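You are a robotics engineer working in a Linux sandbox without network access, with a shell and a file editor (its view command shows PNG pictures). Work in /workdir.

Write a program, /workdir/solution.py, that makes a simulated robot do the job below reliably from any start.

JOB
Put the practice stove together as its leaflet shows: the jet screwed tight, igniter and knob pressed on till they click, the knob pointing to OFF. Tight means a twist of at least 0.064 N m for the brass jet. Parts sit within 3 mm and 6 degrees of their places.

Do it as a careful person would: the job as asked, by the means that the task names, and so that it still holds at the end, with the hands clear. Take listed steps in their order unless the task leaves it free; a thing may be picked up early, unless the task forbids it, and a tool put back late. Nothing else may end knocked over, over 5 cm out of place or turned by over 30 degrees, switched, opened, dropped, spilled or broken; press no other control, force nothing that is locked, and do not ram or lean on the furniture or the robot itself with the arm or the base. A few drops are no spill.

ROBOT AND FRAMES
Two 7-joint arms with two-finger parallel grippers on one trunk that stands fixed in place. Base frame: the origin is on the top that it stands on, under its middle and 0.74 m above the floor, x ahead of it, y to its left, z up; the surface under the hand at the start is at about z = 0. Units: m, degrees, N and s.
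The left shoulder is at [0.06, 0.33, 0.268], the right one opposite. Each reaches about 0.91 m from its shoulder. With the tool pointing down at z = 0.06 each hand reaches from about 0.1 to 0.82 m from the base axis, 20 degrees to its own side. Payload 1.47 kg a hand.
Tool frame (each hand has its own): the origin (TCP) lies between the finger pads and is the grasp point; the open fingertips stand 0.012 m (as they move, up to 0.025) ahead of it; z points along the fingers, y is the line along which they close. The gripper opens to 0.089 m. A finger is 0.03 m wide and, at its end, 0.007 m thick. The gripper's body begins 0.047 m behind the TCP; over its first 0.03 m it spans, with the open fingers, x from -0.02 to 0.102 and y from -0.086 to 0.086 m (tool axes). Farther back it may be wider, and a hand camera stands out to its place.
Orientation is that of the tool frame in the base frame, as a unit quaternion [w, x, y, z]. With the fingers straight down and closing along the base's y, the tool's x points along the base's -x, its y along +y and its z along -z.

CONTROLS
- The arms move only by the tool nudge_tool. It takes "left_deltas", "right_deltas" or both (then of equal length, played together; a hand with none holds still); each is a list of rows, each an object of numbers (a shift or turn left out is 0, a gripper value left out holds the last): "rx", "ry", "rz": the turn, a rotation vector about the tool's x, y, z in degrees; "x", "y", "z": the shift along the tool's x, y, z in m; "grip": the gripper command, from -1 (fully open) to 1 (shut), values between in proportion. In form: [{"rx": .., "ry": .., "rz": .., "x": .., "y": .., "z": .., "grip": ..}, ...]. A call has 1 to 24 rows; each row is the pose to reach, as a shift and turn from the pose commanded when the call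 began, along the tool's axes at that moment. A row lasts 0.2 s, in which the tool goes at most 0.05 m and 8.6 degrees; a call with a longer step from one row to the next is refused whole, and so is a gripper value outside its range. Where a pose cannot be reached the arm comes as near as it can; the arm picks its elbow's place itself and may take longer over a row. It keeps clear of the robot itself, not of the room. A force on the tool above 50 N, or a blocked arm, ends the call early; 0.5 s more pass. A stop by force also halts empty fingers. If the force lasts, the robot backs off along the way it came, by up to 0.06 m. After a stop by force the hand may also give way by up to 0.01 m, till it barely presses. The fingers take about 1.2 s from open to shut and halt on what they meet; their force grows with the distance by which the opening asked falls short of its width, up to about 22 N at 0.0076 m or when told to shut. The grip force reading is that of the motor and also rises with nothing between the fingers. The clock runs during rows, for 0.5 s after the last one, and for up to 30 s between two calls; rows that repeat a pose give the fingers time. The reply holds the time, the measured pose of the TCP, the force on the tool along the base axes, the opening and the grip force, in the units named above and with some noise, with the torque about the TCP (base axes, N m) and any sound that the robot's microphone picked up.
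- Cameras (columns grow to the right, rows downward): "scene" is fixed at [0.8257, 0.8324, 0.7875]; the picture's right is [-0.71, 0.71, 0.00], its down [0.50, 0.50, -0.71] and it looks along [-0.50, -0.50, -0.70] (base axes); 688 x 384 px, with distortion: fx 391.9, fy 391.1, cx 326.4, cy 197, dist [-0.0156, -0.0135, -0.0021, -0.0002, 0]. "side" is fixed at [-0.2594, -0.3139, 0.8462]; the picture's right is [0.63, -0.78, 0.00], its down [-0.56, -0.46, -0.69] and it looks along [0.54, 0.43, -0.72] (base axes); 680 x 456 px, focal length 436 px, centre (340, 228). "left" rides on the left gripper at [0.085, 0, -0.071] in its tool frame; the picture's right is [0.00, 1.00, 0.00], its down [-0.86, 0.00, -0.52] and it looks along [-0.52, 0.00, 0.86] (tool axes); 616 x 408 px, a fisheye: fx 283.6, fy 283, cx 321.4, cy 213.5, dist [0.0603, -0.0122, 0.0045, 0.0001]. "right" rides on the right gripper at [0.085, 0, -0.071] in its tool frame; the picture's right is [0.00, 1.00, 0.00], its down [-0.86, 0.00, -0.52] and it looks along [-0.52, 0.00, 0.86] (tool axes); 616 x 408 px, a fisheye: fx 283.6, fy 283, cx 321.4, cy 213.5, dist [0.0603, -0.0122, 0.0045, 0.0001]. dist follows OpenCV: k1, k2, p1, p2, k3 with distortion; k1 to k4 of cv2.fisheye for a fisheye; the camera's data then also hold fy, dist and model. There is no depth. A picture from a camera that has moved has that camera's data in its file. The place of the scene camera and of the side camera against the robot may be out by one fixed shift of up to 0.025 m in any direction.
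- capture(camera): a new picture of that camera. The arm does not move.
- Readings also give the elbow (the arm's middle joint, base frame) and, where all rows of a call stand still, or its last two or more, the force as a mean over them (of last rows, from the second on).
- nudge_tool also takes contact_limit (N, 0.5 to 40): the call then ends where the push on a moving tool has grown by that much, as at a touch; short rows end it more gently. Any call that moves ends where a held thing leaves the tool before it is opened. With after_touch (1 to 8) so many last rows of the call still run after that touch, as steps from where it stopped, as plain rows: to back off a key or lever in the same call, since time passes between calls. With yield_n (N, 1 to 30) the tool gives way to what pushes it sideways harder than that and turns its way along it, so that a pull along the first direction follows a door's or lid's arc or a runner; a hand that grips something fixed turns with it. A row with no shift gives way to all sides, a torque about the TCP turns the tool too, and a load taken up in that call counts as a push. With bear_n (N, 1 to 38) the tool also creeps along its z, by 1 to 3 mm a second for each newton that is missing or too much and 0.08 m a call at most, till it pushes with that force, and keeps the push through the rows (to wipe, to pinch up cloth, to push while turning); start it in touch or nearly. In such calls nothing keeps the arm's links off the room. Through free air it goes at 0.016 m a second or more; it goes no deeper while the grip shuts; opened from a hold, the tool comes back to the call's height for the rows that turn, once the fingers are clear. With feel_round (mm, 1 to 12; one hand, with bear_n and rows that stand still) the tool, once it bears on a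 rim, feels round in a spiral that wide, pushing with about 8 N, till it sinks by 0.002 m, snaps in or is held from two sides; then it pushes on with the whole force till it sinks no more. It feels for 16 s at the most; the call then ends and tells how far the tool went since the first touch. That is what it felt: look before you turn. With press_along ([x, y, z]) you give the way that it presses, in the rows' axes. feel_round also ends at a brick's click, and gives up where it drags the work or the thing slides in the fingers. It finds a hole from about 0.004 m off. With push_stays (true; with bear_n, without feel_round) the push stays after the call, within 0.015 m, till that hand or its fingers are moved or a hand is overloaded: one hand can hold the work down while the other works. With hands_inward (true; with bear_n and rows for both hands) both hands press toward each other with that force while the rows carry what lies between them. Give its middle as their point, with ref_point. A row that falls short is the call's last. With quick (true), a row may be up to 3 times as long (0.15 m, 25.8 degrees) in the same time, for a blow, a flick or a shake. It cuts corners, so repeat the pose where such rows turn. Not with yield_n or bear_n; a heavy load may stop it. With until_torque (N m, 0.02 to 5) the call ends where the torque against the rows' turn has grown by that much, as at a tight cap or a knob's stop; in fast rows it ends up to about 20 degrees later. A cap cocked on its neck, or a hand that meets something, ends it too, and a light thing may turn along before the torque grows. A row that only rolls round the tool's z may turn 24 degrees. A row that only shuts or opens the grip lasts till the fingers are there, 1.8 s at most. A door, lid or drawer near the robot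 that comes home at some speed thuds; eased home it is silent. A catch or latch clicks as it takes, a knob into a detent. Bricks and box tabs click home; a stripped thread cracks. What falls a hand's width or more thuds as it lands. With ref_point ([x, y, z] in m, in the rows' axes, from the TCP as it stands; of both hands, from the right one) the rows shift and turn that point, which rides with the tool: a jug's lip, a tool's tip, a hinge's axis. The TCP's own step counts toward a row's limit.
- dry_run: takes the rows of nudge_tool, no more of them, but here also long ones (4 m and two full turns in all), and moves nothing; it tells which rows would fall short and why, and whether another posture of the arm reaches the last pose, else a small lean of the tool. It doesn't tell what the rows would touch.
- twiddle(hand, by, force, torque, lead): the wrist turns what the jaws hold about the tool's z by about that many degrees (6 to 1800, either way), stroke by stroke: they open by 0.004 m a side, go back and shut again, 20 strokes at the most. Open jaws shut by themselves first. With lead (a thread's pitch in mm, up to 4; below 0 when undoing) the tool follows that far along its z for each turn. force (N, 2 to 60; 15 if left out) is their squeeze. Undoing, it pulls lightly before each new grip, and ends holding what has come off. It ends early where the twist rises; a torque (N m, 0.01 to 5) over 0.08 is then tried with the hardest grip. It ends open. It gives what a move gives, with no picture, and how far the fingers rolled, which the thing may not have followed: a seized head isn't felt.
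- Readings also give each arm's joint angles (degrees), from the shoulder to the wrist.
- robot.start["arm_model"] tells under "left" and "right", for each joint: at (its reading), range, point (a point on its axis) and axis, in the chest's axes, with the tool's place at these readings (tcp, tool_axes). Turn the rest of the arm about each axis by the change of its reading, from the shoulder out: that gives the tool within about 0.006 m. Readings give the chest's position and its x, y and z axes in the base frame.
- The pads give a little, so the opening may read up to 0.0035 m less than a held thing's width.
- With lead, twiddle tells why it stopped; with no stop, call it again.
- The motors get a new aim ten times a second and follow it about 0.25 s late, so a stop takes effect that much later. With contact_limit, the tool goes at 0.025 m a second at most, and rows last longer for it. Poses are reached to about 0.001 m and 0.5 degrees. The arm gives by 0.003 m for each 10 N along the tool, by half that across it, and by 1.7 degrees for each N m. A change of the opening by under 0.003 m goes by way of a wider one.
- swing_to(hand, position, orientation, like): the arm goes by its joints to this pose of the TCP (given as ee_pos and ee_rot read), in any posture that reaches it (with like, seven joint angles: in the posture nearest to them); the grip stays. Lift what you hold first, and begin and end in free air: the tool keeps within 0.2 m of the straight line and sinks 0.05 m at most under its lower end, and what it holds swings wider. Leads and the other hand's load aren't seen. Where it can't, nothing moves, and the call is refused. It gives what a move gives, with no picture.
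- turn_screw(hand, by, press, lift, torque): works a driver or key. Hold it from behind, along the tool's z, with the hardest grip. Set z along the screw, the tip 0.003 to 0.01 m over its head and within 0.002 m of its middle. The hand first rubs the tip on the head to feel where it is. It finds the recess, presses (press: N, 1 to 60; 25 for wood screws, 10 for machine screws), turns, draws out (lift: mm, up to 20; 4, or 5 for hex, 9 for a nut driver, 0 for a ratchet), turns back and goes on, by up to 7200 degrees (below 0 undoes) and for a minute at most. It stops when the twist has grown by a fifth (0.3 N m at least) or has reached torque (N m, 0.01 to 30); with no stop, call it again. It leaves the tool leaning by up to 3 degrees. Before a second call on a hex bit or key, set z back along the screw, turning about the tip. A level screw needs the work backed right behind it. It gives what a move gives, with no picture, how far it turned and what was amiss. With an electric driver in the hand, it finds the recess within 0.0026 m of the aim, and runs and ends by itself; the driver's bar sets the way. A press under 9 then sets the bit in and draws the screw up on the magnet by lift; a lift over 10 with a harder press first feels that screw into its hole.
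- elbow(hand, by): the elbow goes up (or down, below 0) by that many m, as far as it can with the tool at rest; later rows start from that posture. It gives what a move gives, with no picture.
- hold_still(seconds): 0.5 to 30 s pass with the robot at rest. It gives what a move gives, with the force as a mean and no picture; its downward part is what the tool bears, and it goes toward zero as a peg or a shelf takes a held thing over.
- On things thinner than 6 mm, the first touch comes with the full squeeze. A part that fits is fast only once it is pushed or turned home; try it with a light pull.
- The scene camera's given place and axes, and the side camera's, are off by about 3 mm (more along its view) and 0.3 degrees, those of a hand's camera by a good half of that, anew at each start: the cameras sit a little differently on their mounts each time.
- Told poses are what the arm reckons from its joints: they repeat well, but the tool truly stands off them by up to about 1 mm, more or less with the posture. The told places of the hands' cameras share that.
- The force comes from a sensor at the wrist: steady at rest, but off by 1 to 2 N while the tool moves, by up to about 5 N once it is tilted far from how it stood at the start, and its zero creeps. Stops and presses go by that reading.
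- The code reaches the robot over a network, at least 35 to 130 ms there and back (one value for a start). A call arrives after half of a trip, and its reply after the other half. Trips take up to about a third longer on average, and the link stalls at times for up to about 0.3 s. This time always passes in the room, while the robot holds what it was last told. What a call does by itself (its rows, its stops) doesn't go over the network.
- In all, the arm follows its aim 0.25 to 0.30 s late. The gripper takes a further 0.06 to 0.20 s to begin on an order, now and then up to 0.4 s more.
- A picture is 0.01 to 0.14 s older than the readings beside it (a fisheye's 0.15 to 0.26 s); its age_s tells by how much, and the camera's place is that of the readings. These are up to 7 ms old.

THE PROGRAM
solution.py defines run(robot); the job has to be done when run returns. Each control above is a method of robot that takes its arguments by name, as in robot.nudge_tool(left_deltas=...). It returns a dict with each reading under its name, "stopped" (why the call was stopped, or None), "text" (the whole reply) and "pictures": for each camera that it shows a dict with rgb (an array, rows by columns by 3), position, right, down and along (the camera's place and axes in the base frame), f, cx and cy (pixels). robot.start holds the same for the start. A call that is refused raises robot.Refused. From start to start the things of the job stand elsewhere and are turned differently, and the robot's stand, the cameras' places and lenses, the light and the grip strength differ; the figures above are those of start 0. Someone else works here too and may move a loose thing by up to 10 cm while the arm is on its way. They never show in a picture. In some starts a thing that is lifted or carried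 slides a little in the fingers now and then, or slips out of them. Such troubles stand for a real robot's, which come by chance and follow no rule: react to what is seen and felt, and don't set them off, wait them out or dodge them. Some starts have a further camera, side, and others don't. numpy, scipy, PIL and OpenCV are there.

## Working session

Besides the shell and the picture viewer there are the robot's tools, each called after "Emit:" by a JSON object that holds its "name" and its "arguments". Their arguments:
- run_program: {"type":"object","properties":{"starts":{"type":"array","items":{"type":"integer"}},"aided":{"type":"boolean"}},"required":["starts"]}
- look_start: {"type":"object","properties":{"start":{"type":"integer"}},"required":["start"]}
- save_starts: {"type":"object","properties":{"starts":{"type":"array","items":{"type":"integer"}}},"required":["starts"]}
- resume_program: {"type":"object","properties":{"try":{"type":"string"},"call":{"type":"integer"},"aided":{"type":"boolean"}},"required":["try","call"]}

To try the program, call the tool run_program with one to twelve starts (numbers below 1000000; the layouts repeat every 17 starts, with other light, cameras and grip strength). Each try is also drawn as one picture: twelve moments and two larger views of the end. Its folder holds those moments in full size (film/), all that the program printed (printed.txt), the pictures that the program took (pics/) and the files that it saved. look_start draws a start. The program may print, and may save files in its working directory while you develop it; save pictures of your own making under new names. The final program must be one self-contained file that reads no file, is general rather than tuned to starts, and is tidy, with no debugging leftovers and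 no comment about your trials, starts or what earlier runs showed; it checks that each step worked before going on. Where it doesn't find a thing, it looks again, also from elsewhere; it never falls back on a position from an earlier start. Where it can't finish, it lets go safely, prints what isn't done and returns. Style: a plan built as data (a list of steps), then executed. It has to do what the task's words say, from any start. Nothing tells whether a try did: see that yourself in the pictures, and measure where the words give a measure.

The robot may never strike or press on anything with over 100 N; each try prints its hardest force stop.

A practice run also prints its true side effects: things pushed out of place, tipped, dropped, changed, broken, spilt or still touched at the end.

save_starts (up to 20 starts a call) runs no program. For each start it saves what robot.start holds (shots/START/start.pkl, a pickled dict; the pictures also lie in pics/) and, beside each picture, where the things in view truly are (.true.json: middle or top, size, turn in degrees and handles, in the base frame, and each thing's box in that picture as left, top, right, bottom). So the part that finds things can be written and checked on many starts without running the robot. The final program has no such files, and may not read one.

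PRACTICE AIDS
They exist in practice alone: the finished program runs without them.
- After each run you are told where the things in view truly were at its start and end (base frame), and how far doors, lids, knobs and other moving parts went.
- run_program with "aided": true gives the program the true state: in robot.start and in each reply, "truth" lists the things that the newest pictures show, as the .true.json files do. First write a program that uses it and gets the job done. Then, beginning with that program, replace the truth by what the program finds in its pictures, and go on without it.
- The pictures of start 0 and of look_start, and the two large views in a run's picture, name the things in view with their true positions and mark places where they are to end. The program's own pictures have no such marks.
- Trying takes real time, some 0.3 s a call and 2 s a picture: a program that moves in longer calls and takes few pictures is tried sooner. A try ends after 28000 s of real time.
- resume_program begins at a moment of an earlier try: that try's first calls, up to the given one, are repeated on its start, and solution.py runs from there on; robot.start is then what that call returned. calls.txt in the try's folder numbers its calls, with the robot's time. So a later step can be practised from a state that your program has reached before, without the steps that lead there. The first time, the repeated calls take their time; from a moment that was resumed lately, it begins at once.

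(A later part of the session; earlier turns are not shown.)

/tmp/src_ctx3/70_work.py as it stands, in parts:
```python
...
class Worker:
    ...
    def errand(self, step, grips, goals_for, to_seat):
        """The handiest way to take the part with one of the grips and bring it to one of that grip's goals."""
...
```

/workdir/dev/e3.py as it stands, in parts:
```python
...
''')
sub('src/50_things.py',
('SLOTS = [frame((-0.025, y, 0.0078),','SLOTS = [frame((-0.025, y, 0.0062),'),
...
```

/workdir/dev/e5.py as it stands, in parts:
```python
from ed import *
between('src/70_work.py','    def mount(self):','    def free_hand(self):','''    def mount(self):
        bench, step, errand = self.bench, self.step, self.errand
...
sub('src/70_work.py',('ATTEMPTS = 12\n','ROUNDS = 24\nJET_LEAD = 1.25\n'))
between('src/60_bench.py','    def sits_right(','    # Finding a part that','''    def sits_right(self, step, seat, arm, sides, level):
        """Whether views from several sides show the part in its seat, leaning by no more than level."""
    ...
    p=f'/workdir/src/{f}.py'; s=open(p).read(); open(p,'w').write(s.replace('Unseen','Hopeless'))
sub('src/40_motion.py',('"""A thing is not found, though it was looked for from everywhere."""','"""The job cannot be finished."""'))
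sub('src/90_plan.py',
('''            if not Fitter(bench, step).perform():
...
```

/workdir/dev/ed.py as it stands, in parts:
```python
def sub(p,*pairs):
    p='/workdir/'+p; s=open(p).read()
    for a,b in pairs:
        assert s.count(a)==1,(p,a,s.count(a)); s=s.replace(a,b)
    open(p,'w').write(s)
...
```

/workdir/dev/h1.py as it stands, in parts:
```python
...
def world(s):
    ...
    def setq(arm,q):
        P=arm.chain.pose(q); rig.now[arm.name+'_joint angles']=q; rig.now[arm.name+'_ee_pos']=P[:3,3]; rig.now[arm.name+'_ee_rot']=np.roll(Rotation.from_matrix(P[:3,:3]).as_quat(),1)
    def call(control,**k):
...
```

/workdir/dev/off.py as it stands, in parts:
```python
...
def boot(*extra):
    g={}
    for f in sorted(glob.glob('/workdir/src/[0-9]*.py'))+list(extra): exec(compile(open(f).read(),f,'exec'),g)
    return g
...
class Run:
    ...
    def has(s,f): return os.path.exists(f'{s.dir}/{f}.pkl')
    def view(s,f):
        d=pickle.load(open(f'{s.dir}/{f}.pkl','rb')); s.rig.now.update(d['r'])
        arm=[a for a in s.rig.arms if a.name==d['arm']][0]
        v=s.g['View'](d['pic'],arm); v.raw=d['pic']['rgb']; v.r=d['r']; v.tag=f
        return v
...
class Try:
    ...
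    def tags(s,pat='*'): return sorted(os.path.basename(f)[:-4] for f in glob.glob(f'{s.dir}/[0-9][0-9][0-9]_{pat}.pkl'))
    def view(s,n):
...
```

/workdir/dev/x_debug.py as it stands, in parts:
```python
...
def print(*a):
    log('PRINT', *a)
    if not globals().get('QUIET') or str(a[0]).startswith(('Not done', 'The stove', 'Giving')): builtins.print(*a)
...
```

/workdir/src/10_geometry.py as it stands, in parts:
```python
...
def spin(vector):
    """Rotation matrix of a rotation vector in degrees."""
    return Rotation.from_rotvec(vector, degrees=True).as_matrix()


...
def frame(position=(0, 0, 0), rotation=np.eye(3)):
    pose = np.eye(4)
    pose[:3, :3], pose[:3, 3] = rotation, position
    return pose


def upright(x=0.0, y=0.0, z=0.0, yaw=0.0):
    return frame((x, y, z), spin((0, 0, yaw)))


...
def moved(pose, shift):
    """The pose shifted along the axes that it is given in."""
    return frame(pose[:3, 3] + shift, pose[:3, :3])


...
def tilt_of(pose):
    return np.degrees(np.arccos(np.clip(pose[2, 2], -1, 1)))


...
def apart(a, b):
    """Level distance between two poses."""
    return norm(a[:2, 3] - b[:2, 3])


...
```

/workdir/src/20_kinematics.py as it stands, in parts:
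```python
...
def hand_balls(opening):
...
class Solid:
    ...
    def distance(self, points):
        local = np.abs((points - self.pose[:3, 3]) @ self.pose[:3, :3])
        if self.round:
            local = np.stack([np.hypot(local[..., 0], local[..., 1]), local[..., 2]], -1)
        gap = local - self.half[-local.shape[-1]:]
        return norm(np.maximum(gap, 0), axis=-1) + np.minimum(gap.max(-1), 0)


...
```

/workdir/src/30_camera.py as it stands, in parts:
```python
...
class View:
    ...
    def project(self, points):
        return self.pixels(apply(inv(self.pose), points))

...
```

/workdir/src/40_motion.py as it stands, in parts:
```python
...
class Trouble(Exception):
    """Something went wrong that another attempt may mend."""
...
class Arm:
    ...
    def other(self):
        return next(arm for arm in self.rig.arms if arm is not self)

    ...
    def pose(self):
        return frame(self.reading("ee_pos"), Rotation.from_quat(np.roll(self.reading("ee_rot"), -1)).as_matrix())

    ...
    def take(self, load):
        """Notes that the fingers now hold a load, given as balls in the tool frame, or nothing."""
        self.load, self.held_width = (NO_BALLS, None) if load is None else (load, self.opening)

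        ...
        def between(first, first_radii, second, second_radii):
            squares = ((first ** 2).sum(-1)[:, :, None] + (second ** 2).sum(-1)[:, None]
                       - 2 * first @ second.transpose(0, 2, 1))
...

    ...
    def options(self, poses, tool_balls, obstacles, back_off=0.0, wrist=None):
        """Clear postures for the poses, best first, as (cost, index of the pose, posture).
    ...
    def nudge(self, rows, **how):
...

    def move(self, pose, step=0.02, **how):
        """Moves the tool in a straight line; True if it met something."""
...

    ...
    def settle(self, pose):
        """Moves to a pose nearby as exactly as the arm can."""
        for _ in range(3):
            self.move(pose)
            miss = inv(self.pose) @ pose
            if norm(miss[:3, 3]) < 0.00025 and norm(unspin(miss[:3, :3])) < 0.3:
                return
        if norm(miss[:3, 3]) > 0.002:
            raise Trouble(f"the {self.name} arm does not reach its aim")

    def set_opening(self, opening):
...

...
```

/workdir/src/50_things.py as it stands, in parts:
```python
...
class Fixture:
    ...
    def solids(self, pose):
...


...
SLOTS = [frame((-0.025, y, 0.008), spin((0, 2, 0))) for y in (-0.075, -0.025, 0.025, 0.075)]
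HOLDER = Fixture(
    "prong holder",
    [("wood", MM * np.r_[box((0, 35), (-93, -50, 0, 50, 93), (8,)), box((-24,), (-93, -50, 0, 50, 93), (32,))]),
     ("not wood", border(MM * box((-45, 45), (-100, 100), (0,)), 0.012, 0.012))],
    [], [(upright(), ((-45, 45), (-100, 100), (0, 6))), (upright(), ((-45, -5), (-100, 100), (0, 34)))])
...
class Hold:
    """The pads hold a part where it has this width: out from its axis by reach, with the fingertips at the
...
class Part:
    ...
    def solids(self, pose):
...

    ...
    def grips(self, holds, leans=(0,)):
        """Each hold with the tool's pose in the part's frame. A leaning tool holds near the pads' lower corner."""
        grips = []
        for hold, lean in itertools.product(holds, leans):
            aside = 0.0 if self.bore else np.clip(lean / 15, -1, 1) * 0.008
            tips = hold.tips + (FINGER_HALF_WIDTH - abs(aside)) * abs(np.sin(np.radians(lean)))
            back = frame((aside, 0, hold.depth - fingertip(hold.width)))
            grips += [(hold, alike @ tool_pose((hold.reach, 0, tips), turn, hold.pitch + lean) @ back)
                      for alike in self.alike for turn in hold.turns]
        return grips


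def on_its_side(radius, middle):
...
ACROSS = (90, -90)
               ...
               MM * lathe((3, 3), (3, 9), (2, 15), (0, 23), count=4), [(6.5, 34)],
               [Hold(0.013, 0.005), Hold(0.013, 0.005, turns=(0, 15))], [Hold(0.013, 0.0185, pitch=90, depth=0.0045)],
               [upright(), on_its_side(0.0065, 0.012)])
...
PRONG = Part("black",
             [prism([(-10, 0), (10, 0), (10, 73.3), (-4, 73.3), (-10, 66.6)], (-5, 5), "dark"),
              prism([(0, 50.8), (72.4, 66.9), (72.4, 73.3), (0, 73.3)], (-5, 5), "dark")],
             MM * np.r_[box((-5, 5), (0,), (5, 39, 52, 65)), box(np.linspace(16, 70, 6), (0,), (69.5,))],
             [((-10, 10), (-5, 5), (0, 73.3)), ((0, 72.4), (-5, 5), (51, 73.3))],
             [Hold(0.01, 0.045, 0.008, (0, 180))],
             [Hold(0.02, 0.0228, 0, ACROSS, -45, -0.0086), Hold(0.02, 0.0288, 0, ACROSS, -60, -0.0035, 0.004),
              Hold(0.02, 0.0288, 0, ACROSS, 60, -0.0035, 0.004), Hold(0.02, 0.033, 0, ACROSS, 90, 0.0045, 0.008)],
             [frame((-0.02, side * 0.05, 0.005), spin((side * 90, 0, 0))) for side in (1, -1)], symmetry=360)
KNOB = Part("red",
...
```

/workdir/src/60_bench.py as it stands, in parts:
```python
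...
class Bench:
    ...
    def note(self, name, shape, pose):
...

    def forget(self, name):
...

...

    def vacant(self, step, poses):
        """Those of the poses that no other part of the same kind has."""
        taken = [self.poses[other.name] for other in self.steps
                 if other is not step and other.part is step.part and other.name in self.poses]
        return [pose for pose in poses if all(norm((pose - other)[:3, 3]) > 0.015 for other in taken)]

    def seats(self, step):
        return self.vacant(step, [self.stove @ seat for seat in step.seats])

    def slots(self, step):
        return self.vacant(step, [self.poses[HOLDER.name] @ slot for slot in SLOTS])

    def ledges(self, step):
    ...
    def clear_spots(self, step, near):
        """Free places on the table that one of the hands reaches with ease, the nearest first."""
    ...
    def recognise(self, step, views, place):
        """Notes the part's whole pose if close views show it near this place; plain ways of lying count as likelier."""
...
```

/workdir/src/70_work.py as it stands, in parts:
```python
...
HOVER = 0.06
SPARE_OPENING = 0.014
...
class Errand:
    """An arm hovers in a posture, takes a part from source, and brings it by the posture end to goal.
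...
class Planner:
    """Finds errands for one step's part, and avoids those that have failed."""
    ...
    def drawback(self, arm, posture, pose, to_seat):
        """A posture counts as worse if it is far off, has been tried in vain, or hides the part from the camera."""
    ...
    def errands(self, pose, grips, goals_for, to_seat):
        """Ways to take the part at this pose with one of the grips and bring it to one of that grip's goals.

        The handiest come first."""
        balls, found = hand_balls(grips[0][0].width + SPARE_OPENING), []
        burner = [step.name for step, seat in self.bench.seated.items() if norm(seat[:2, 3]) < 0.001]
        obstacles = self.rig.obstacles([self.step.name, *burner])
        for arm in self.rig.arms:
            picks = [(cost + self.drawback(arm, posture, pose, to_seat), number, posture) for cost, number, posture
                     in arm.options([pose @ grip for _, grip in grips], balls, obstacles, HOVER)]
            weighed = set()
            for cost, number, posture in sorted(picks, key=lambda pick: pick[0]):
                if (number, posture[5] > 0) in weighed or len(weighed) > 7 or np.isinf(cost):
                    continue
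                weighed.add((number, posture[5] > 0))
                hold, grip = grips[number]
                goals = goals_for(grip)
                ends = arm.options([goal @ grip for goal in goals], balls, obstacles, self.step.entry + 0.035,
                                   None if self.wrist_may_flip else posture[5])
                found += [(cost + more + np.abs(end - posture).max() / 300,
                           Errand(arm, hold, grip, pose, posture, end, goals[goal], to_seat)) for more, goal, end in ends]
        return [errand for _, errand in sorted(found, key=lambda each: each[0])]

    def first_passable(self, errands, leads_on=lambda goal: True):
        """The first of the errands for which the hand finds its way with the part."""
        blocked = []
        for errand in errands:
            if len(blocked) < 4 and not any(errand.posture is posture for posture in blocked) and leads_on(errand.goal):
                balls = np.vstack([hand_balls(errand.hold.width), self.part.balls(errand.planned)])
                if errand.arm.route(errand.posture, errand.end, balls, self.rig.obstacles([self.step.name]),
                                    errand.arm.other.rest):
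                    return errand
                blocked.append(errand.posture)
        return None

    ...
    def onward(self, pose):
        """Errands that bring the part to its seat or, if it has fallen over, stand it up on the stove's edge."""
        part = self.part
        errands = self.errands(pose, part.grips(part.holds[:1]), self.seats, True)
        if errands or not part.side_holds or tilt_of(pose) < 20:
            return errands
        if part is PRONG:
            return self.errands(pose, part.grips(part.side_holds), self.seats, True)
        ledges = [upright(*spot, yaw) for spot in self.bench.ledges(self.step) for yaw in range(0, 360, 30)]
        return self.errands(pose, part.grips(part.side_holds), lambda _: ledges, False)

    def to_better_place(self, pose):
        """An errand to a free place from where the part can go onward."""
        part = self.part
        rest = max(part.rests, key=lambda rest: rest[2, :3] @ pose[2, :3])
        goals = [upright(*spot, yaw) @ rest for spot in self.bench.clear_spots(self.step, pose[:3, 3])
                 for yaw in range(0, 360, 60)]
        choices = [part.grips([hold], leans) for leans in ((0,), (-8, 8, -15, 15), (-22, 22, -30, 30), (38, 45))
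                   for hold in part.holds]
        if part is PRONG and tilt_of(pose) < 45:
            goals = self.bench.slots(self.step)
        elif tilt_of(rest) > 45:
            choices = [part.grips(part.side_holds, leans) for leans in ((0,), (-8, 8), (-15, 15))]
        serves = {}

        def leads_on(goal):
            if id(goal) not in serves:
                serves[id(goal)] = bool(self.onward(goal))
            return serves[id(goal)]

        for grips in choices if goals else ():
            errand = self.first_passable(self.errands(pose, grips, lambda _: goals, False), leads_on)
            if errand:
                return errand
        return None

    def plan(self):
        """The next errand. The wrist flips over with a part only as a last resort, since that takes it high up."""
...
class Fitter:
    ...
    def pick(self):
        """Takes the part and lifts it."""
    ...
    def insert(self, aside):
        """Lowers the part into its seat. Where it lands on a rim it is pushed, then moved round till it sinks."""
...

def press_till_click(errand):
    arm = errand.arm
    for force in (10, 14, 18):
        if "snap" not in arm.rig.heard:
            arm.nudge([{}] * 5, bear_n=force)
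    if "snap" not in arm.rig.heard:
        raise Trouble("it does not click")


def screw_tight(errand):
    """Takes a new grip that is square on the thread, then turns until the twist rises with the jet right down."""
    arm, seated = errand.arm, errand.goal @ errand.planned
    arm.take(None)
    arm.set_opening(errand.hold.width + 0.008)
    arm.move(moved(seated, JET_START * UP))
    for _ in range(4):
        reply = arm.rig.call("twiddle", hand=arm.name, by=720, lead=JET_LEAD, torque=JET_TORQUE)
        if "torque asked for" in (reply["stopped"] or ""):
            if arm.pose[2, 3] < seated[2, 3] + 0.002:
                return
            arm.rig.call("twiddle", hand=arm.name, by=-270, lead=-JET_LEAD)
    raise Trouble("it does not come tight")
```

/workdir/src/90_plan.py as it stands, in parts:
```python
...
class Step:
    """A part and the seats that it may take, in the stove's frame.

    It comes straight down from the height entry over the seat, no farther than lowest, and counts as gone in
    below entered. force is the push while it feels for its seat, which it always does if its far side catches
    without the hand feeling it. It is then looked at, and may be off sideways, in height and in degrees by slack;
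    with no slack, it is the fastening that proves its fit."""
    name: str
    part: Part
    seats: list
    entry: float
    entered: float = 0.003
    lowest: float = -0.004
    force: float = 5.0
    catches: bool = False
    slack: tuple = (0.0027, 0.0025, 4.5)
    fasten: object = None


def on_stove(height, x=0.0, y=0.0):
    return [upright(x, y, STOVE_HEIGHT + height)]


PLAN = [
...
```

```bash
cd /workdir; cat > solution.py <<'EOF'
import numpy as np
from scipy.spatial.transform import Rotation
H='left'
def ring(r):
    return [(t['centre'], t['tilt']) for t in r.get('truth') or [] if t['name'] in ('spark igniter',)]
def run(robot):
    S={'r':dict(robot.start)}
    def call(tag,rows,quiet=False,**k):
        r=robot.nudge_tool(**{H+'_deltas':rows},**k); S['r']=r
        h=[l[7:] for l in r['text'].split('\n') if l.startswith('heard')]
        if not quiet or h: print('  ',tag,(np.array(r[H+'_ee_pos'])*1000).round(1),r[H+'_force'],r[H+'_opening'],'STOP' if r.get('stopped') else '',h)
        return h
    def goto(p,tag='go',step=.02,quiet=True,**k):
        r=S['r']; R=Rotation.from_quat(np.roll(r[H+'_ee_rot'],-1)).as_matrix(); d=R.T@(np.array(p)-r[H+'_ee_pos']); w=Rotation.from_matrix(R.T@R0).as_rotvec(degrees=True)
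        n=int(np.ceil(max(np.linalg.norm(d)/step,.01)))
        return call(tag,[dict(zip(('x','y','z','rx','ry','rz'),map(float,np.r_[d,w]*i/n))) for i in range(1,n+1)],quiet,**k)
    R0=Rotation.from_quat(np.roll(S['r'][H+'_ee_rot'],-1)).as_matrix()
    c=np.array([.3728,.0303,.1])
    for dx,dy in ((0,0),(0.8,0),(0,-0.8),(-.8,0),(0,.8),(.8,-.8),(-.8,.8),(1.4,0),(0,-1.4),(0,0)):
        p=c+(dx/1000,dy/1000,0); print('offset',dx,dy)
        goto(p+(0,0,.02)); goto(p+(0,0,.02))
        h=goto(p-(0,0,.004),'down',.0025,False,contact_limit=3)
        print('     ',ring(robot.capture(camera=H)))
        if 'snap' not in ''.join(h):
            h=call('bear10',[{}]*5,bear_n=10)
            print('     ',ring(robot.capture(camera=H)))
        call('open',[{'grip':.5}])
        print('     ',ring(robot.capture(camera=H)))
        goto(c); goto(c)
        call('shut',[{'grip':1}])
        call('bear8',[{}]*5,bear_n=8)
        print('     ',ring(robot.capture(camera=H)))
        for i in range(4): call('pull',[{'z':-.001}]*3)
        goto(np.array(S['r'][H+'_ee_pos'])+(0,0,.02),step=.004)
EOF
```

```text
(no output)
```

Emit:
{"name": "resume_program", "arguments": {"try": "023_start63", "call": 163, "aided": true}}

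```text
start 63: the program ran to its end; ended at 449 s after 180 calls; force stops 1, the hardest at 50 N; side effects: ring igniter is still touched; picture: runs/026_start63/film.png
truly, at the start (base frame, m): drip ring middle [0.573, 0.374, 0.007], turned 96.0 degrees; burner cup middle [0.31, 0.272, 0.018], turned 171.0 degrees; brass flame ring middle [0.333, 0.412, 0.009], turned 5.0 degrees; flame ring cover middle [0.362, -0.276, 0.006], turned -74.0 degrees; brass crown middle [0.129, -0.137, 0.011], turned 38.0 degrees; crown cap middle [0.189, -0.253, 0.007], turned 173.0 degrees; pan prong middle [0.536, -0.27, 0.044], turned -158.0 degrees; pan prong middle [0.555, -0.316, 0.044], turned -158.0 degrees; pan prong middle [0.573, -0.363, 0.044], turned -158.0 degrees; pan prong middle [0.592, -0.409, 0.044], turned -158.0 degrees; brass jet middle [0.197, 0.201, 0.008], turned 65.0 degrees; spark igniter middle [0.497, 0.128, 0.017], turned 61.0 degrees; stove knob middle [0.271, -0.407, 0.014], turned 73.0 degrees; stove leaflet middle [0.636, 0.026, 0.133], turned -90.0 degrees; prong holder middle [0.558, -0.342, 0.018], turned -68.0 degrees; practice stove middle [0.32, -0.026, 0.047], turned -90.0 degrees
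truly, at the end (base frame, m): drip ring middle [0.573, 0.374, 0.007], turned 96.0 degrees; burner cup middle [0.31, 0.272, 0.018], turned 171.0 degrees; brass flame ring middle [0.333, 0.412, 0.009], turned 5.0 degrees; flame ring cover middle [0.362, -0.276, 0.006], turned -74.0 degrees; brass crown middle [0.129, -0.137, 0.011], turned 38.0 degrees; crown cap middle [0.189, -0.253, 0.007], turned 173.0 degrees; pan prong middle [0.536, -0.27, 0.044], turned -158.0 degrees; pan prong middle [0.555, -0.316, 0.044], turned -158.0 degrees; pan prong middle [0.573, -0.363, 0.044], turned -158.0 degrees; pan prong middle [0.592, -0.409, 0.044], turned -158.0 degrees; brass jet middle [0.197, 0.201, 0.008], turned 65.0 degrees; spark igniter middle [0.383, 0.011, 0.098], turned -102.0 degrees; stove knob middle [0.271, -0.407, 0.014], turned 73.0 degrees; practice stove middle [0.32, -0.026, 0.047], turned -90.0 degrees; stove leaflet middle [0.636, 0.026, 0.133], turned -90.0 degrees; prong holder middle [0.558, -0.342, 0.018], turned -68.0 degrees
1.6, 8.5] 0.0125  []
      [([0.373, 0.03, 0.088], 0)]
   open [372.6  31.2  99.1] [-0.6, 0.8, 1.1] 0.0224  []
      [([0.373, 0.03, 0.088], 0)]
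   shut [373.7  29.8  99.1] [0.5, 3.6, 6.6] 0.0125  []
   bear8 [373.7  29.7  99.1] [0.1, 3.8, 6.9] 0.0125  []
      [([0.373, 0.03, 0.088], 1)]
   pull [373.6  29.7  99.1] [0.5, 0.6, 4.3] 0.0125  []
   pull [373.5  29.5  99.2] [0.5, 1.4, 3.2] 0.0125  []
   pull [372.8  29.8  99.3] [2.2, -0.6, 0.8] 0.0125  []
   pull [372.7  29.7  99.8] [2.8, 0.3, -0.4] 0.0125  []
offset 1.4 0
   down [373.5  30.3 101.6] [-1.2, -0.3, 0.1] 0.0125 STOP []
      [([0.373, 0.03, 0.091], 0)]
   bear10 [373.9  29.9  98.9] [-6.5, 2.9, 9.8] 0.0125  []
      [([0.374, 0.03, 0.088], 0)]
   open [373.9  30.   99.1] [-0.3, 0.4, 1.0] 0.0224  []
      [([0.373, 0.03, 0.088], 0)]
   shut [373.2  30.7  99.2] [0.8, 1.6, 4.4] 0.0125  []
   bear8 [373.2  30.7  99.2] [-0.7, 2.1, 8.1] 0.0125  []
      [([0.374, 0.03, 0.088], 1)]
   pull [373.2  30.7  99.2] [0.0, 1.2, 5.9] 0.0125  []
   pull [373.1  30.8  99.2] [1.1, 0.3, 3.6] 0.0125  []
   pull [372.5  31.   99.2] [1.2, 0.1, 3.2] 0.0125  []
   pull [372.5  31.   99.2] [0.1, 0.1, 1.2] 0.0125  []
offset 0 -1.4
   down [372.6  28.5 107.2] [-0.5, 0.2, 1.1] 0.0125 STOP []
      [([0.373, 0.028, 0.098], 0)]
   bear10 [373.6  27.6 106.8] [-2.5, 1.3, 7.8] 0.0125  []
      [([0.374, 0.027, 0.098], 1)]
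   open [373.6  27.7 107.1] [-0.5, 0.6, 0.9] 0.0224  []
      [([0.373, 0.01, 0.078], 85)]
   shut [371.4  27.3 101.9] [-3.3, -2.5, 3.0] 0.0128  []
   bear8 [372.3  27.8 102.2] [-3.8, 0.1, 8.1] 0.0128  []
      [([0.381, 0.013, 0.08], 85)]
   pull [372.5  28.  102.3] [-2.2, -1.2, 5.4] 0.0128  []
   pull [372.7  28.2 102.5] [-1.6, -1.8, 3.6] 0.0128  []
   pull [373.   28.5 102.3] [0.7, -2.5, 1.1] 0.0128  []
   pull [373.1  28.5 102.4] [0.8, -2.7, 0.8] 0.0128  []
offset 0 0
   down [372.9  30.2 110.2] [-0.3, 0.1, 1.7] 0.0128 STOP []
      [([0.381, 0.015, 0.088], 86)]
   bear10 [373.9  29.2 108.2] [-1.4, 0.1, 7.6] 0.0128  []
      [([0.382, 0.015, 0.086], 93)]
   open [373.9  29.3 108.3] [-0.3, 0.3, 0.2] 0.0227  []
      [([0.387, 0.016, 0.078], 115)]
   shut [374.2  31.4  99.1] [2.0, 2.5, 6.1] 0.0122  []
   bear8 [374.2  31.3  99.1] [-0.3, 4.3, 9.0] 0.0122  []
      [([0.386, 0.012, 0.078], 115)]
   pull [374.2  31.3  99.1] [0.7, 3.7, 6.9] 0.0122  []
   pull [373.9  30.9  99.2] [1.2, 2.2, 4.7] 0.0122  []
   pull [372.2  30.2  99.4] [0.7, 0.7, 3.8] 0.0122  []
   pull [372.1  30.1  99.7] [-0.2, 0.4, 1.7] 0.0122  []
```

```bash
cd /workdir; head -100 runs/026_start63/printed.txt | cut -c1-120
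```

```text
offset 0 0
   down [372.6  30.4  99.4] [-0.5, 0.3, 0.9] 0.0128 STOP []
      [([0.373, 0.03, 0.088], 0)]
   bear10 [372.8  30.1  99.2] [-4.0, 3.5, 9.3] 0.0128  []
      [([0.373, 0.029, 0.088], 0)]
   open [372.8  30.3  99.3] [-0.3, 0.2, 0.5] 0.0224  []
      [([0.373, 0.03, 0.088], 0)]
   shut [373.6  30.   99.2] [0.4, 2.5, 5.8] 0.0128  []
   bear8 [373.6  30.   99.1] [0.4, 2.8, 7.4] 0.0128  []
      [([0.374, 0.03, 0.088], 1)]
   pull [373.6  30.   99.1] [0.3, 2.8, 7.4] 0.0128  []
   pull [373.6  30.   99.2] [-0.5, 1.6, 5.9] 0.0128  []
   pull [373.1  29.9  99.2] [0.5, 0.6, 3.4] 0.0128  []
   pull [372.5  30.   99. ] [2.0, -0.5, 2.5] 0.0128  []
offset 0.8 0
   down [373.5  29.9  99.4] [-0.9, 0.4, 0.8] 0.0128 STOP []
      [([0.374, 0.03, 0.089], 1)]
   bear10 [373.6  29.8  99.3] [-4.4, 3.5, 9.2] 0.0128  []
      [([0.374, 0.03, 0.088], 0)]
   open [373.5  30.   99.4] [0.0, 0.5, 0.7] 0.0224  []
      [([0.373, 0.03, 0.088], 0)]
   shut [373.5  30.6  99. ] [0.3, 1.3, 5.7] 0.0128  []
   bear8 [373.5  30.5  99. ] [-0.6, 1.9, 8.1] 0.0128  []
      [([0.374, 0.03, 0.088], 1)]
   pull [373.5  30.6  99. ] [0.2, 1.0, 6.1] 0.0128  []
   pull [373.3  30.5  99.1] [1.0, 0.3, 3.8] 0.0128  []
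   pull [372.8  30.9  99.1] [1.5, -0.5, 2.9] 0.0128  []
   pull [372.5  30.7  99.1] [2.1, -0.3, 1.4] 0.0128  []
offset 0 -0.8
   down [372.9  29.9  99.3] [-0.4, 0.7, 0.8] 0.0128 STOP []
      [([0.373, 0.03, 0.088], 1)]
   bear10 [373.1  29.7  99.2] [-4.4, 3.8, 9.7] 0.0128  []
      [([0.373, 0.029, 0.088], 1)]
   open [373.   29.9  99.2] [-0.6, 0.2, 0.5] 0.0224  []
      [([0.373, 0.03, 0.088], 0)]
   shut [373.   30.4  99.1] [0.9, 1.4, 4.1] 0.0125  []
   bear8 [373.   30.4  99.1] [-0.7, 1.7, 7.8] 0.0125  []
      [([0.373, 0.03, 0.088], 0)]
   pull [373.   30.4  99.1] [-0.6, 1.9, 7.8] 0.0125  []
   pull [373.   30.4  99.1] [0.4, 1.1, 5.7] 0.0125  []
   pull [372.9  30.4  99.1] [1.0, 0.3, 3.7] 0.0125  []
   pull [372.3  30.5  99.1] [1.7, -0.3, 3.1] 0.0125  []
offset -0.8 0
   down [372.4  29.9  99.1] [-0.3, 0.6, 1.2] 0.0125 STOP []
      [([0.373, 0.03, 0.088], 0)]
   bear10 [372.7  29.7  99.1] [-2.4, 4.3, 9.3] 0.0125  []
      [([0.373, 0.029, 0.088], 0)]
   open [372.5  29.8  99.2] [-0.5, 0.2, 0.4] 0.0224  []
      [([0.373, 0.03, 0.088], 0)]
   shut [373.2  30.6  99. ] [1.3, 0.6, 3.3] 0.0125  []
   bear8 [373.2  30.5  99. ] [-0.5, 1.9, 7.8] 0.0125  []
      [([0.374, 0.03, 0.088], 1)]
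   pull [373.2  30.6  99. ] [0.5, 1.2, 5.9] 0.0125  []
   pull [373.2  30.6  99. ] [1.3, 0.7, 3.6] 0.0125  []
   pull [372.8  30.7  99.1] [1.7, -0.3, 2.8] 0.0125  []
   pull [372.8  30.7  99.2] [0.7, -0.1, 1.0] 0.0125  []
offset 0 0.8
   down [373.   30.9  99.2] [-0.7, 0.2, 0.9] 0.0125 STOP []
      [([0.373, 0.03, 0.088], 1)]
   bear10 [373.3  30.6  99.1] [-4.2, 3.5, 9.6] 0.0125  []
      [([0.373, 0.03, 0.088], 1)]
   open [373.1  30.7  99.2] [-0.3, 0.8, 0.7] 0.0224  []
      [([0.373, 0.03, 0.088], 0)]
   shut [373.4  30.3  99.2] [0.5, 1.9, 4.1] 0.0125  []
   bear8 [373.5  30.2  99.1] [-1.1, 3.4, 7.4] 0.0125  []
      [([0.373, 0.03, 0.088], 0)]
   pull [373.5  30.2  99.2] [-0.1, 2.8, 5.2] 0.0125  []
   pull [373.2  29.9  99.2] [0.8, 1.2, 3.0] 0.0125  []
   pull [372.4  29.9  99.3] [2.0, -0.4, 0.2] 0.0125  []
   pull [372.4  30.   99.9] [0.6, 0.0, -0.3] 0.0125  []
offset 0.8 -0.8
   down [373.5  29.6  98.9] [-0.7, 0.2, 0.9] 0.0125 STOP []
      [([0.373, 0.03, 0.088], 1)]
   bear10 [373.9  29.5  98.9] [-4.2, 3.7, 9.9] 0.0125  []
      [([0.374, 0.029, 0.088], 1)]
   open [373.8  29.6  99.1] [-0.4, 0.4, 1.1] 0.0227  []
      [([0.373, 0.03, 0.088], 0)]
   shut [372.9  30.6  99.1] [1.3, 0.9, 3.7] 0.0125  []
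   bear8 [372.9  30.6  99.1] [-0.4, 2.0, 8.1] 0.0125  []
      [([0.373, 0.03, 0.088], 0)]
   pull [372.9  30.6  99.1] [0.6, 1.2, 5.9] 0.0125  []
   pull [372.8  30.6  99.1] [1.2, 0.4, 3.9] 0.0125  []
   pull [372.2  30.8  99.1] [1.3, 0.0, 3.0] 0.0125  []
   pull [372.   30.8  99.1] [2.5, 0.1, 1.0] 0.0125  []
offset -0.8 0.8
   down [372.4  31.3  99.2] [-0.7, 0.4, 1.4] 0.0125 STOP []
      [([0.373, 0.03, 0.088], 0)]
   bear10 [372.6  31.   99.1] [-3.0, 1.6, 8.5] 0.0125  []
      [([0.373, 0.03, 0.088], 0)]
   open [372.6  31.2  99.1] [-0.6, 0.8, 1.1] 0.0224  []
      [([0.373, 0.03, 0.088], 0)]
   shut [373.7  29.8  99.1] [0.5, 3.6, 6.6] 0.0125  []
   bear8 [373.7  29.7  99.1] [0.1, 3.8, 6.9] 0.0125  []
      [([0.373, 0.03, 0.088], 1)]
   pull [373.6  29.7  99.1] [0.5, 0.6, 4.3] 0.0125  []
   pull [373.5  29.5  99.2] [0.5, 1.4, 3.2] 0.0125  []
   pull [372.8  29.8  99.3] [2.2, -0.6, 0.8] 0.0125  []
   pull [372.7  29.7  99.8] [2.8, 0.3, -0.4] 0.0125  []
offset 1.4 0
   down [373.5  30.3 101.6] [-1.2, -0.3, 0.1] 0.0125 STOP []
```

```bash
cd /workdir; ls runs/026_start63/pics | head -5; OMP_NUM_THREADS=1 python3 - <<'EOF'
import sys; sys.path.insert(0,'dev')
from off import *
import cv2, numpy as np
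g=boot(); t=Try(g,'023_start63'); print(t.tags()[:20])
ims=[]
for n in (12,16):
    v=t.view(n); S=t.bench.stove
    u=v.project(S[:3,3]+[0,0,.07]); im=cv2.getRectSubPix(np.ascontiguousarray(v.raw[:,:,::-1]),(280,280),tuple(map(float,u)))
    ims.append(cv2.resize(im,None,fx=3,fy=3,interpolation=cv2.INTER_CUBIC))
cv2.imwrite('v/a.png',np.hstack(ims))
EOF
```

```text
195_left.json
195_left.png
199_left.json
199_left.png
201_left.json
['001_survey_look_over', '002_survey_look_over', '003_survey_look_over', '004_survey_look_over', '005_survey_look_over', '006_survey_look_over', '007_survey_look_over', '008_survey_look_over', '009_survey_calibrate', '010_survey_calibrate', '011_survey_calibrate', '012_survey_calibrate', '013_survey_calibrate', '014_survey_calibrate', '015_survey_calibrate', '016_survey_calibrate', '017_igniter_pick', '018_igniter_pick', '019_igniter_pick', '020_igniter_close_in']
```

View /workdir/v/a.png

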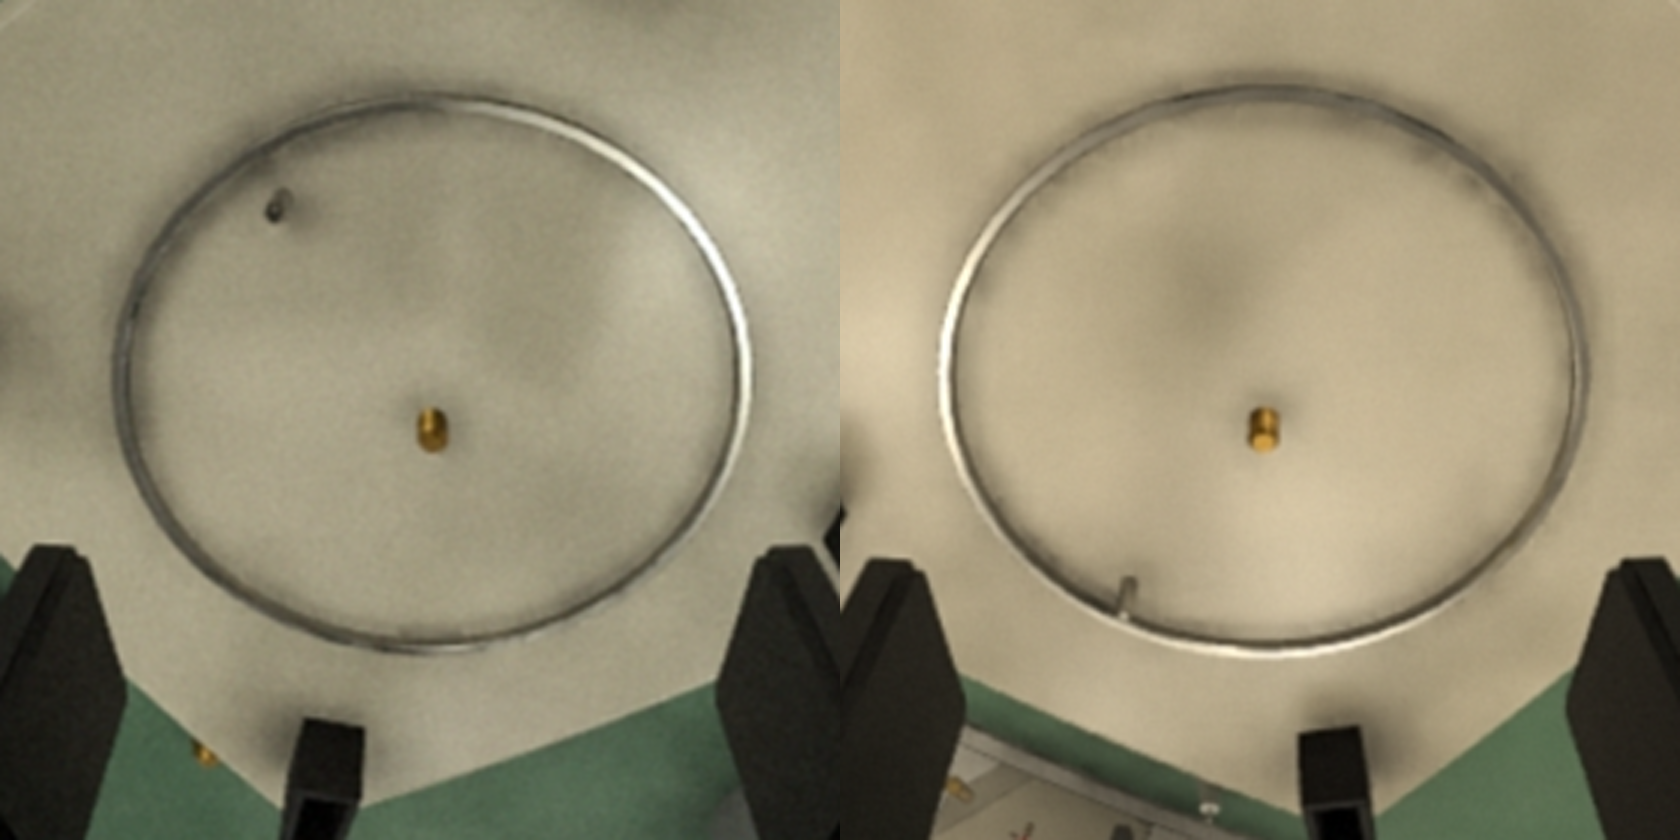

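```bash
cd /workdir; cp -r src dev/src_before_026; python3 - <<'EOF'
import sys; sys.path.insert(0,'dev')
from ed import *
sub('src/50_things.py',
 ("[Hold(0.013, 0.005), Hold(0.013, 0.005, turns=(0, 15))]","[Hold(0.013, 0.007), Hold(0.013, 0.005, turns=(0, 15))]"),
 ("""             [Hold(0.02, 0.0228, 0, ACROSS, -45, -0.0086), Hold(0.02, 0.0288, 0, ACROSS, -60, -0.0035, 0.004),
              Hold(0.02, 0.0288, 0, ACROSS, 60, -0.0035, 0.004), Hold(0.02, 0.033, 0, ACROSS, 90, 0.0045, 0.008)],
             [frame((-0.02, side * 0.05, 0.005), spin((side * 90, 0, 0))) for side in (1, -1)], symmetry=360)""",
  """             [*(Hold(0.01, 0.059, 0.012, (0, 180), pitch, 0.013) for pitch in range(-90, 91, 15)),
              Hold(0.02, 0.0228, 0, ACROSS, -45, -0.0086), Hold(0.02, 0.0288, 0, ACROSS, -60, -0.0035, 0.004),
              Hold(0.02, 0.0288, 0, ACROSS, 60, -0.0035, 0.004), Hold(0.02, 0.033, 0, ACROSS, 90, 0.0045, 0.008)],
             [frame((-0.045, 0, 0.0073), spin((0, 47, 0))), frame((0.037, 0, 0.01), spin((0, -90, 0))),
              *(frame((-0.02, side * 0.05, 0.005), spin((side * 90, 0, 0))) for side in (1, -1))], symmetry=360)"""),
 ("""                      for alike in self.alike for turn in hold.turns]
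        return grips
""","""                      for alike in self.alike for turn in hold.turns]
        return [(hold, grip) for hold, grip in grips
                if all((solid.distance(HAND_BALLS[:, :3]) > HAND_BALLS[:, 3]).all() for solid in self.solids(inv(grip)))]
"""))
sub('src/60_bench.py',
 ("""    def vacant(self, step, poses):
        \"\"\"Those of the poses that no other part of the same kind has.\"\"\"
        taken = [self.poses[other.name] for other in self.steps
                 if other is not step and other.part is step.part and other.name in self.poses]
        return [pose for pose in poses if all(norm((pose - other)[:3, 3]) > 0.015 for other in taken)]

    def seats(self, step):
        return self.vacant(step, [self.stove @ seat for seat in step.seats])

    def slots(self, step):
        return self.vacant(step, [self.poses[HOLDER.name] @ slot for slot in SLOTS])
""","""    def seats(self, step):
        \"\"\"The step's seats that no other part of the same kind has taken.\"\"\"
        taken = [seat for other, seat in self.seated.items() if other.part is step.part]
        return [self.stove @ seat for seat in step.seats if all(apart(seat, other) > 0.015 for other in taken)]
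"""))
between('src/70_work.py',"        balls, found = hand_balls(grips[0][0]","    def first_passable",
'''        stacked = [step.name for step in self.bench.seated if step.central and self.step.central]
        obstacles, found = self.rig.obstacles([self.step.name, *stacked]), []
        for arm, width in itertools.product(self.rig.arms, {hold.width for hold, _ in grips}):
            balls, usable = hand_balls(width + SPARE_OPENING), [each for each in grips if each[0].width == width]
            picks = [(cost + self.drawback(arm, posture, pose, to_seat), number, posture) for cost, number, posture
                     in arm.options([pose @ grip for _, grip in usable], balls, obstacles, HOVER)]
            weighed = set()
            for cost, number, posture in sorted(picks, key=lambda pick: pick[0]):
                if (number, posture[5] > 0) in weighed or len(weighed) >= (8 if found else 20) or np.isinf(cost):
                    continue
                weighed.add((number, posture[5] > 0))
                hold, grip = usable[number]
                goals = goals_for(grip)
                ends = arm.options([goal @ grip for goal in goals], balls, obstacles, self.step.entry + 0.035,
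                                   None if self.wrist_may_flip else posture[5])
                found += [(cost + more + np.abs(end - posture).max() / 300,
                           Errand(arm, hold, grip, pose, posture, end, goals[goal], to_seat)) for more, goal, end in ends]
        return [errand for _, errand in sorted(found, key=lambda each: each[0])]

''')
between('src/70_work.py',"        if errands or not part.side_holds","        serves = {}",
'''        if not errands and part is PRONG:
            return self.errands(pose, part.grips(part.side_holds), self.seats, True)
        if not errands and tilt_of(pose) > 20:
            ledges = [upright(*spot, yaw) for spot in self.bench.ledges(self.step) for yaw in range(0, 360, 30)]
            return self.errands(pose, part.grips(part.side_holds), lambda _: ledges, False)
        return errands

    def to_better_place(self, pose):
        """An errand to a free place from where the part can go onward."""
        part = self.part
        goals = [upright(*spot, yaw) @ rest for spot in self.bench.clear_spots(self.step, pose[:3, 3])
                 for yaw in range(0, 360, 60) for rest in part.rests]
        choices = [part.grips([hold], leans) for leans in ((0,), (-8, 8, -15, 15), (-22, 22, -30, 30), (38, 45))
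                   for hold in part.holds]
        if part is PRONG or tilt_of(pose) > 45:
            choices = [part.grips(part.side_holds, leans) for leans in ((0,), (-8, 8), (-15, 15))]
''')
between('src/70_work.py',"def press_till_click","def screw_tight",
'''def press_till_click(errand):
    """Presses until the part has clicked and stays so when let go; each further try grips it a little higher."""
    arm, seated = errand.arm, errand.goal @ errand.planned
    arm.take(None)
    for force in (8, 12, 16):
        arm.nudge([{"grip": 1}])
        arm.nudge([{}] * 5, bear_n=force)
        arm.set_opening(errand.hold.width + 0.01)
        if arm.rig.heard.rfind("snap") > arm.rig.heard.rfind("pop"):
            return
        arm.move(moved(arm.pose, 0.01 * UP))
        arm.settle(moved(seated, 0.002 * UP))
    raise Trouble("it does not click")


''')
sub('src/40_motion.py',
 ("""            self.move(pose)
            miss = inv(self.pose) @ pose
""","""            if self.move(pose, contact_limit=10):
                raise Trouble(f"the {self.name} hand met something")
            miss = inv(self.pose) @ pose
"""))
sub('src/90_plan.py',
 ("""    fasten: object = None

""","""    fasten: object = None

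    @property
    def central(self):
        return norm(self.seats[0][:2, 3]) < 0.001

"""))
EOF
cat > dev/h6.py <<'EOF'
# offline planning from a recorded state: run:view[:step]
from off import *
import h1
g=h1.g; globals().update(g); np.set_printoptions(precision=0,suppress=True,linewidth=200)
for a in sys.argv[1:]:
    run,n=a.split(':')[:2]; t=Try(g,run); n=int(n)
    V=[t.view(k) for k in range(n,n+3)]; name=V[0].tag.split('_')[1].replace('-',' '); st=t.steps[name]; b=t.bench
    c=[x for x in V[-1].r['truth'] if x['name']=='pan prong']
    place=min((np.array(x['centre']) for x in c if x['tilt']>8),key=lambda p:norm(p-V[0].tool[:3,3]),default=None)
    if place is None: print(a,'no tilted prong'); continue
    b.forget(name); t0=time.time()
    if not b.recognise(st,V,place): print(a,'not recognised'); continue
    P=b.poses[name]; print(a,name,P[:3,3]*1000,'up in part',P[2,:3].round(2)*100,'%.0fs'%(time.time()-t0),end=' ')
    for arm in t.rig.arms: t.rig.now[arm.name+'_joint angles']=arm.rest
    for k in range(3):
        t0=time.time()
        try: e=Planner(b,st).plan()
        except Trouble as x: print('**',x,'%.0fs'%(time.time()-t0),end=''); break
        print('|',e.arm.name,'w',e.hold.width,'pitch',e.hold.pitch,'tilts %.0f %.0f'%(180-tilt_of(e.source@e.planned),180-tilt_of(e.goal@e.planned)),'seat' if e.to_seat else 'spot tilt %.0f'%tilt_of(e.goal),'%.0fs'%(time.time()-t0),end=' ')
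        if e.to_seat: break
        b.note(name,st.part,e.goal)
    print(flush=True)
EOF
cd dev; export OMP_NUM_THREADS=1; nproc; for a in 023_start64:125 023_start64:170 023_start65:122 023_start65:147 023_start59:330 023_start57:105 023_start57:138 023_start67:108; do python3 h6.py $a 2>&1 | tail -3 & done; wait
```

```text
1
023_start57:105 pan prong 1 [ 439. -117.    6.] up in part [ 27. -96.   1.] 10s ** neither hand can get at it as it seems to lie 1s
023_start67:108 pan prong 3 [259. 203.  10.] up in part [100.   0.   0.] 11s ** neither hand can get at it as it seems to lie 0s
023_start65:122 pan prong 3 [ 476. -312.   37.] up in part [-91.  -0.  42.] 9s | right w 0.01 pitch 15 tilts 50 15 seat 4s 
023_start64:125 pan prong 1 [ 461. -324.   37.] up in part [-91.   0.  42.] 10s | right w 0.01 pitch 60 tilts 5 60 seat 3s 
023_start59:330 pan prong 4 [ 414. -258.   37.] up in part [-90.  -0.  43.] 11s | left w 0.01 pitch -60 tilts 5 60 seat 3s 
023_start57:138 pan prong 2 [ 453. -259.   37.] up in part [-91.  -0.  42.] 11s | right w 0.01 pitch 60 tilts 5 60 seat 3s 
023_start65:147 pan prong 4 [ 460. -255.   37.] up in part [-91.   0.  42.] 11s | right w 0.01 pitch 15 tilts 50 15 seat 3s 
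023_start64:170 pan prong 3 [469. -48.   7.] up in part [-73.   0.  68.] 13s | left w 0.01 pitch -45 tilts 2 45 seat 2s 
```

```bash
cd /workdir/dev; export OMP_NUM_THREADS=1; cat g3.py; python3 g3.py 023_start57:105 023_start67:108
```

```text
from off import *
import cv2,numpy as np
g=boot()
ims=[]
for a in sys.argv[1:]:
    run,n=a.split(':'); t=Try(g,run); v=t.view(int(n))
    im=cv2.convertScaleAbs(np.ascontiguousarray(v.raw[:,:,::-1]),alpha=1.2); cv2.putText(im,a+' '+v.tag,(5,15),0,.5,(0,255,255),1); ims.append(im)
while len(ims)%3: ims.append(ims[0]*0)
cv2.imwrite('/workdir/v/a.png',np.vstack([np.hstack(ims[i:i+3]) for i in range(0,len(ims),3)]))
```

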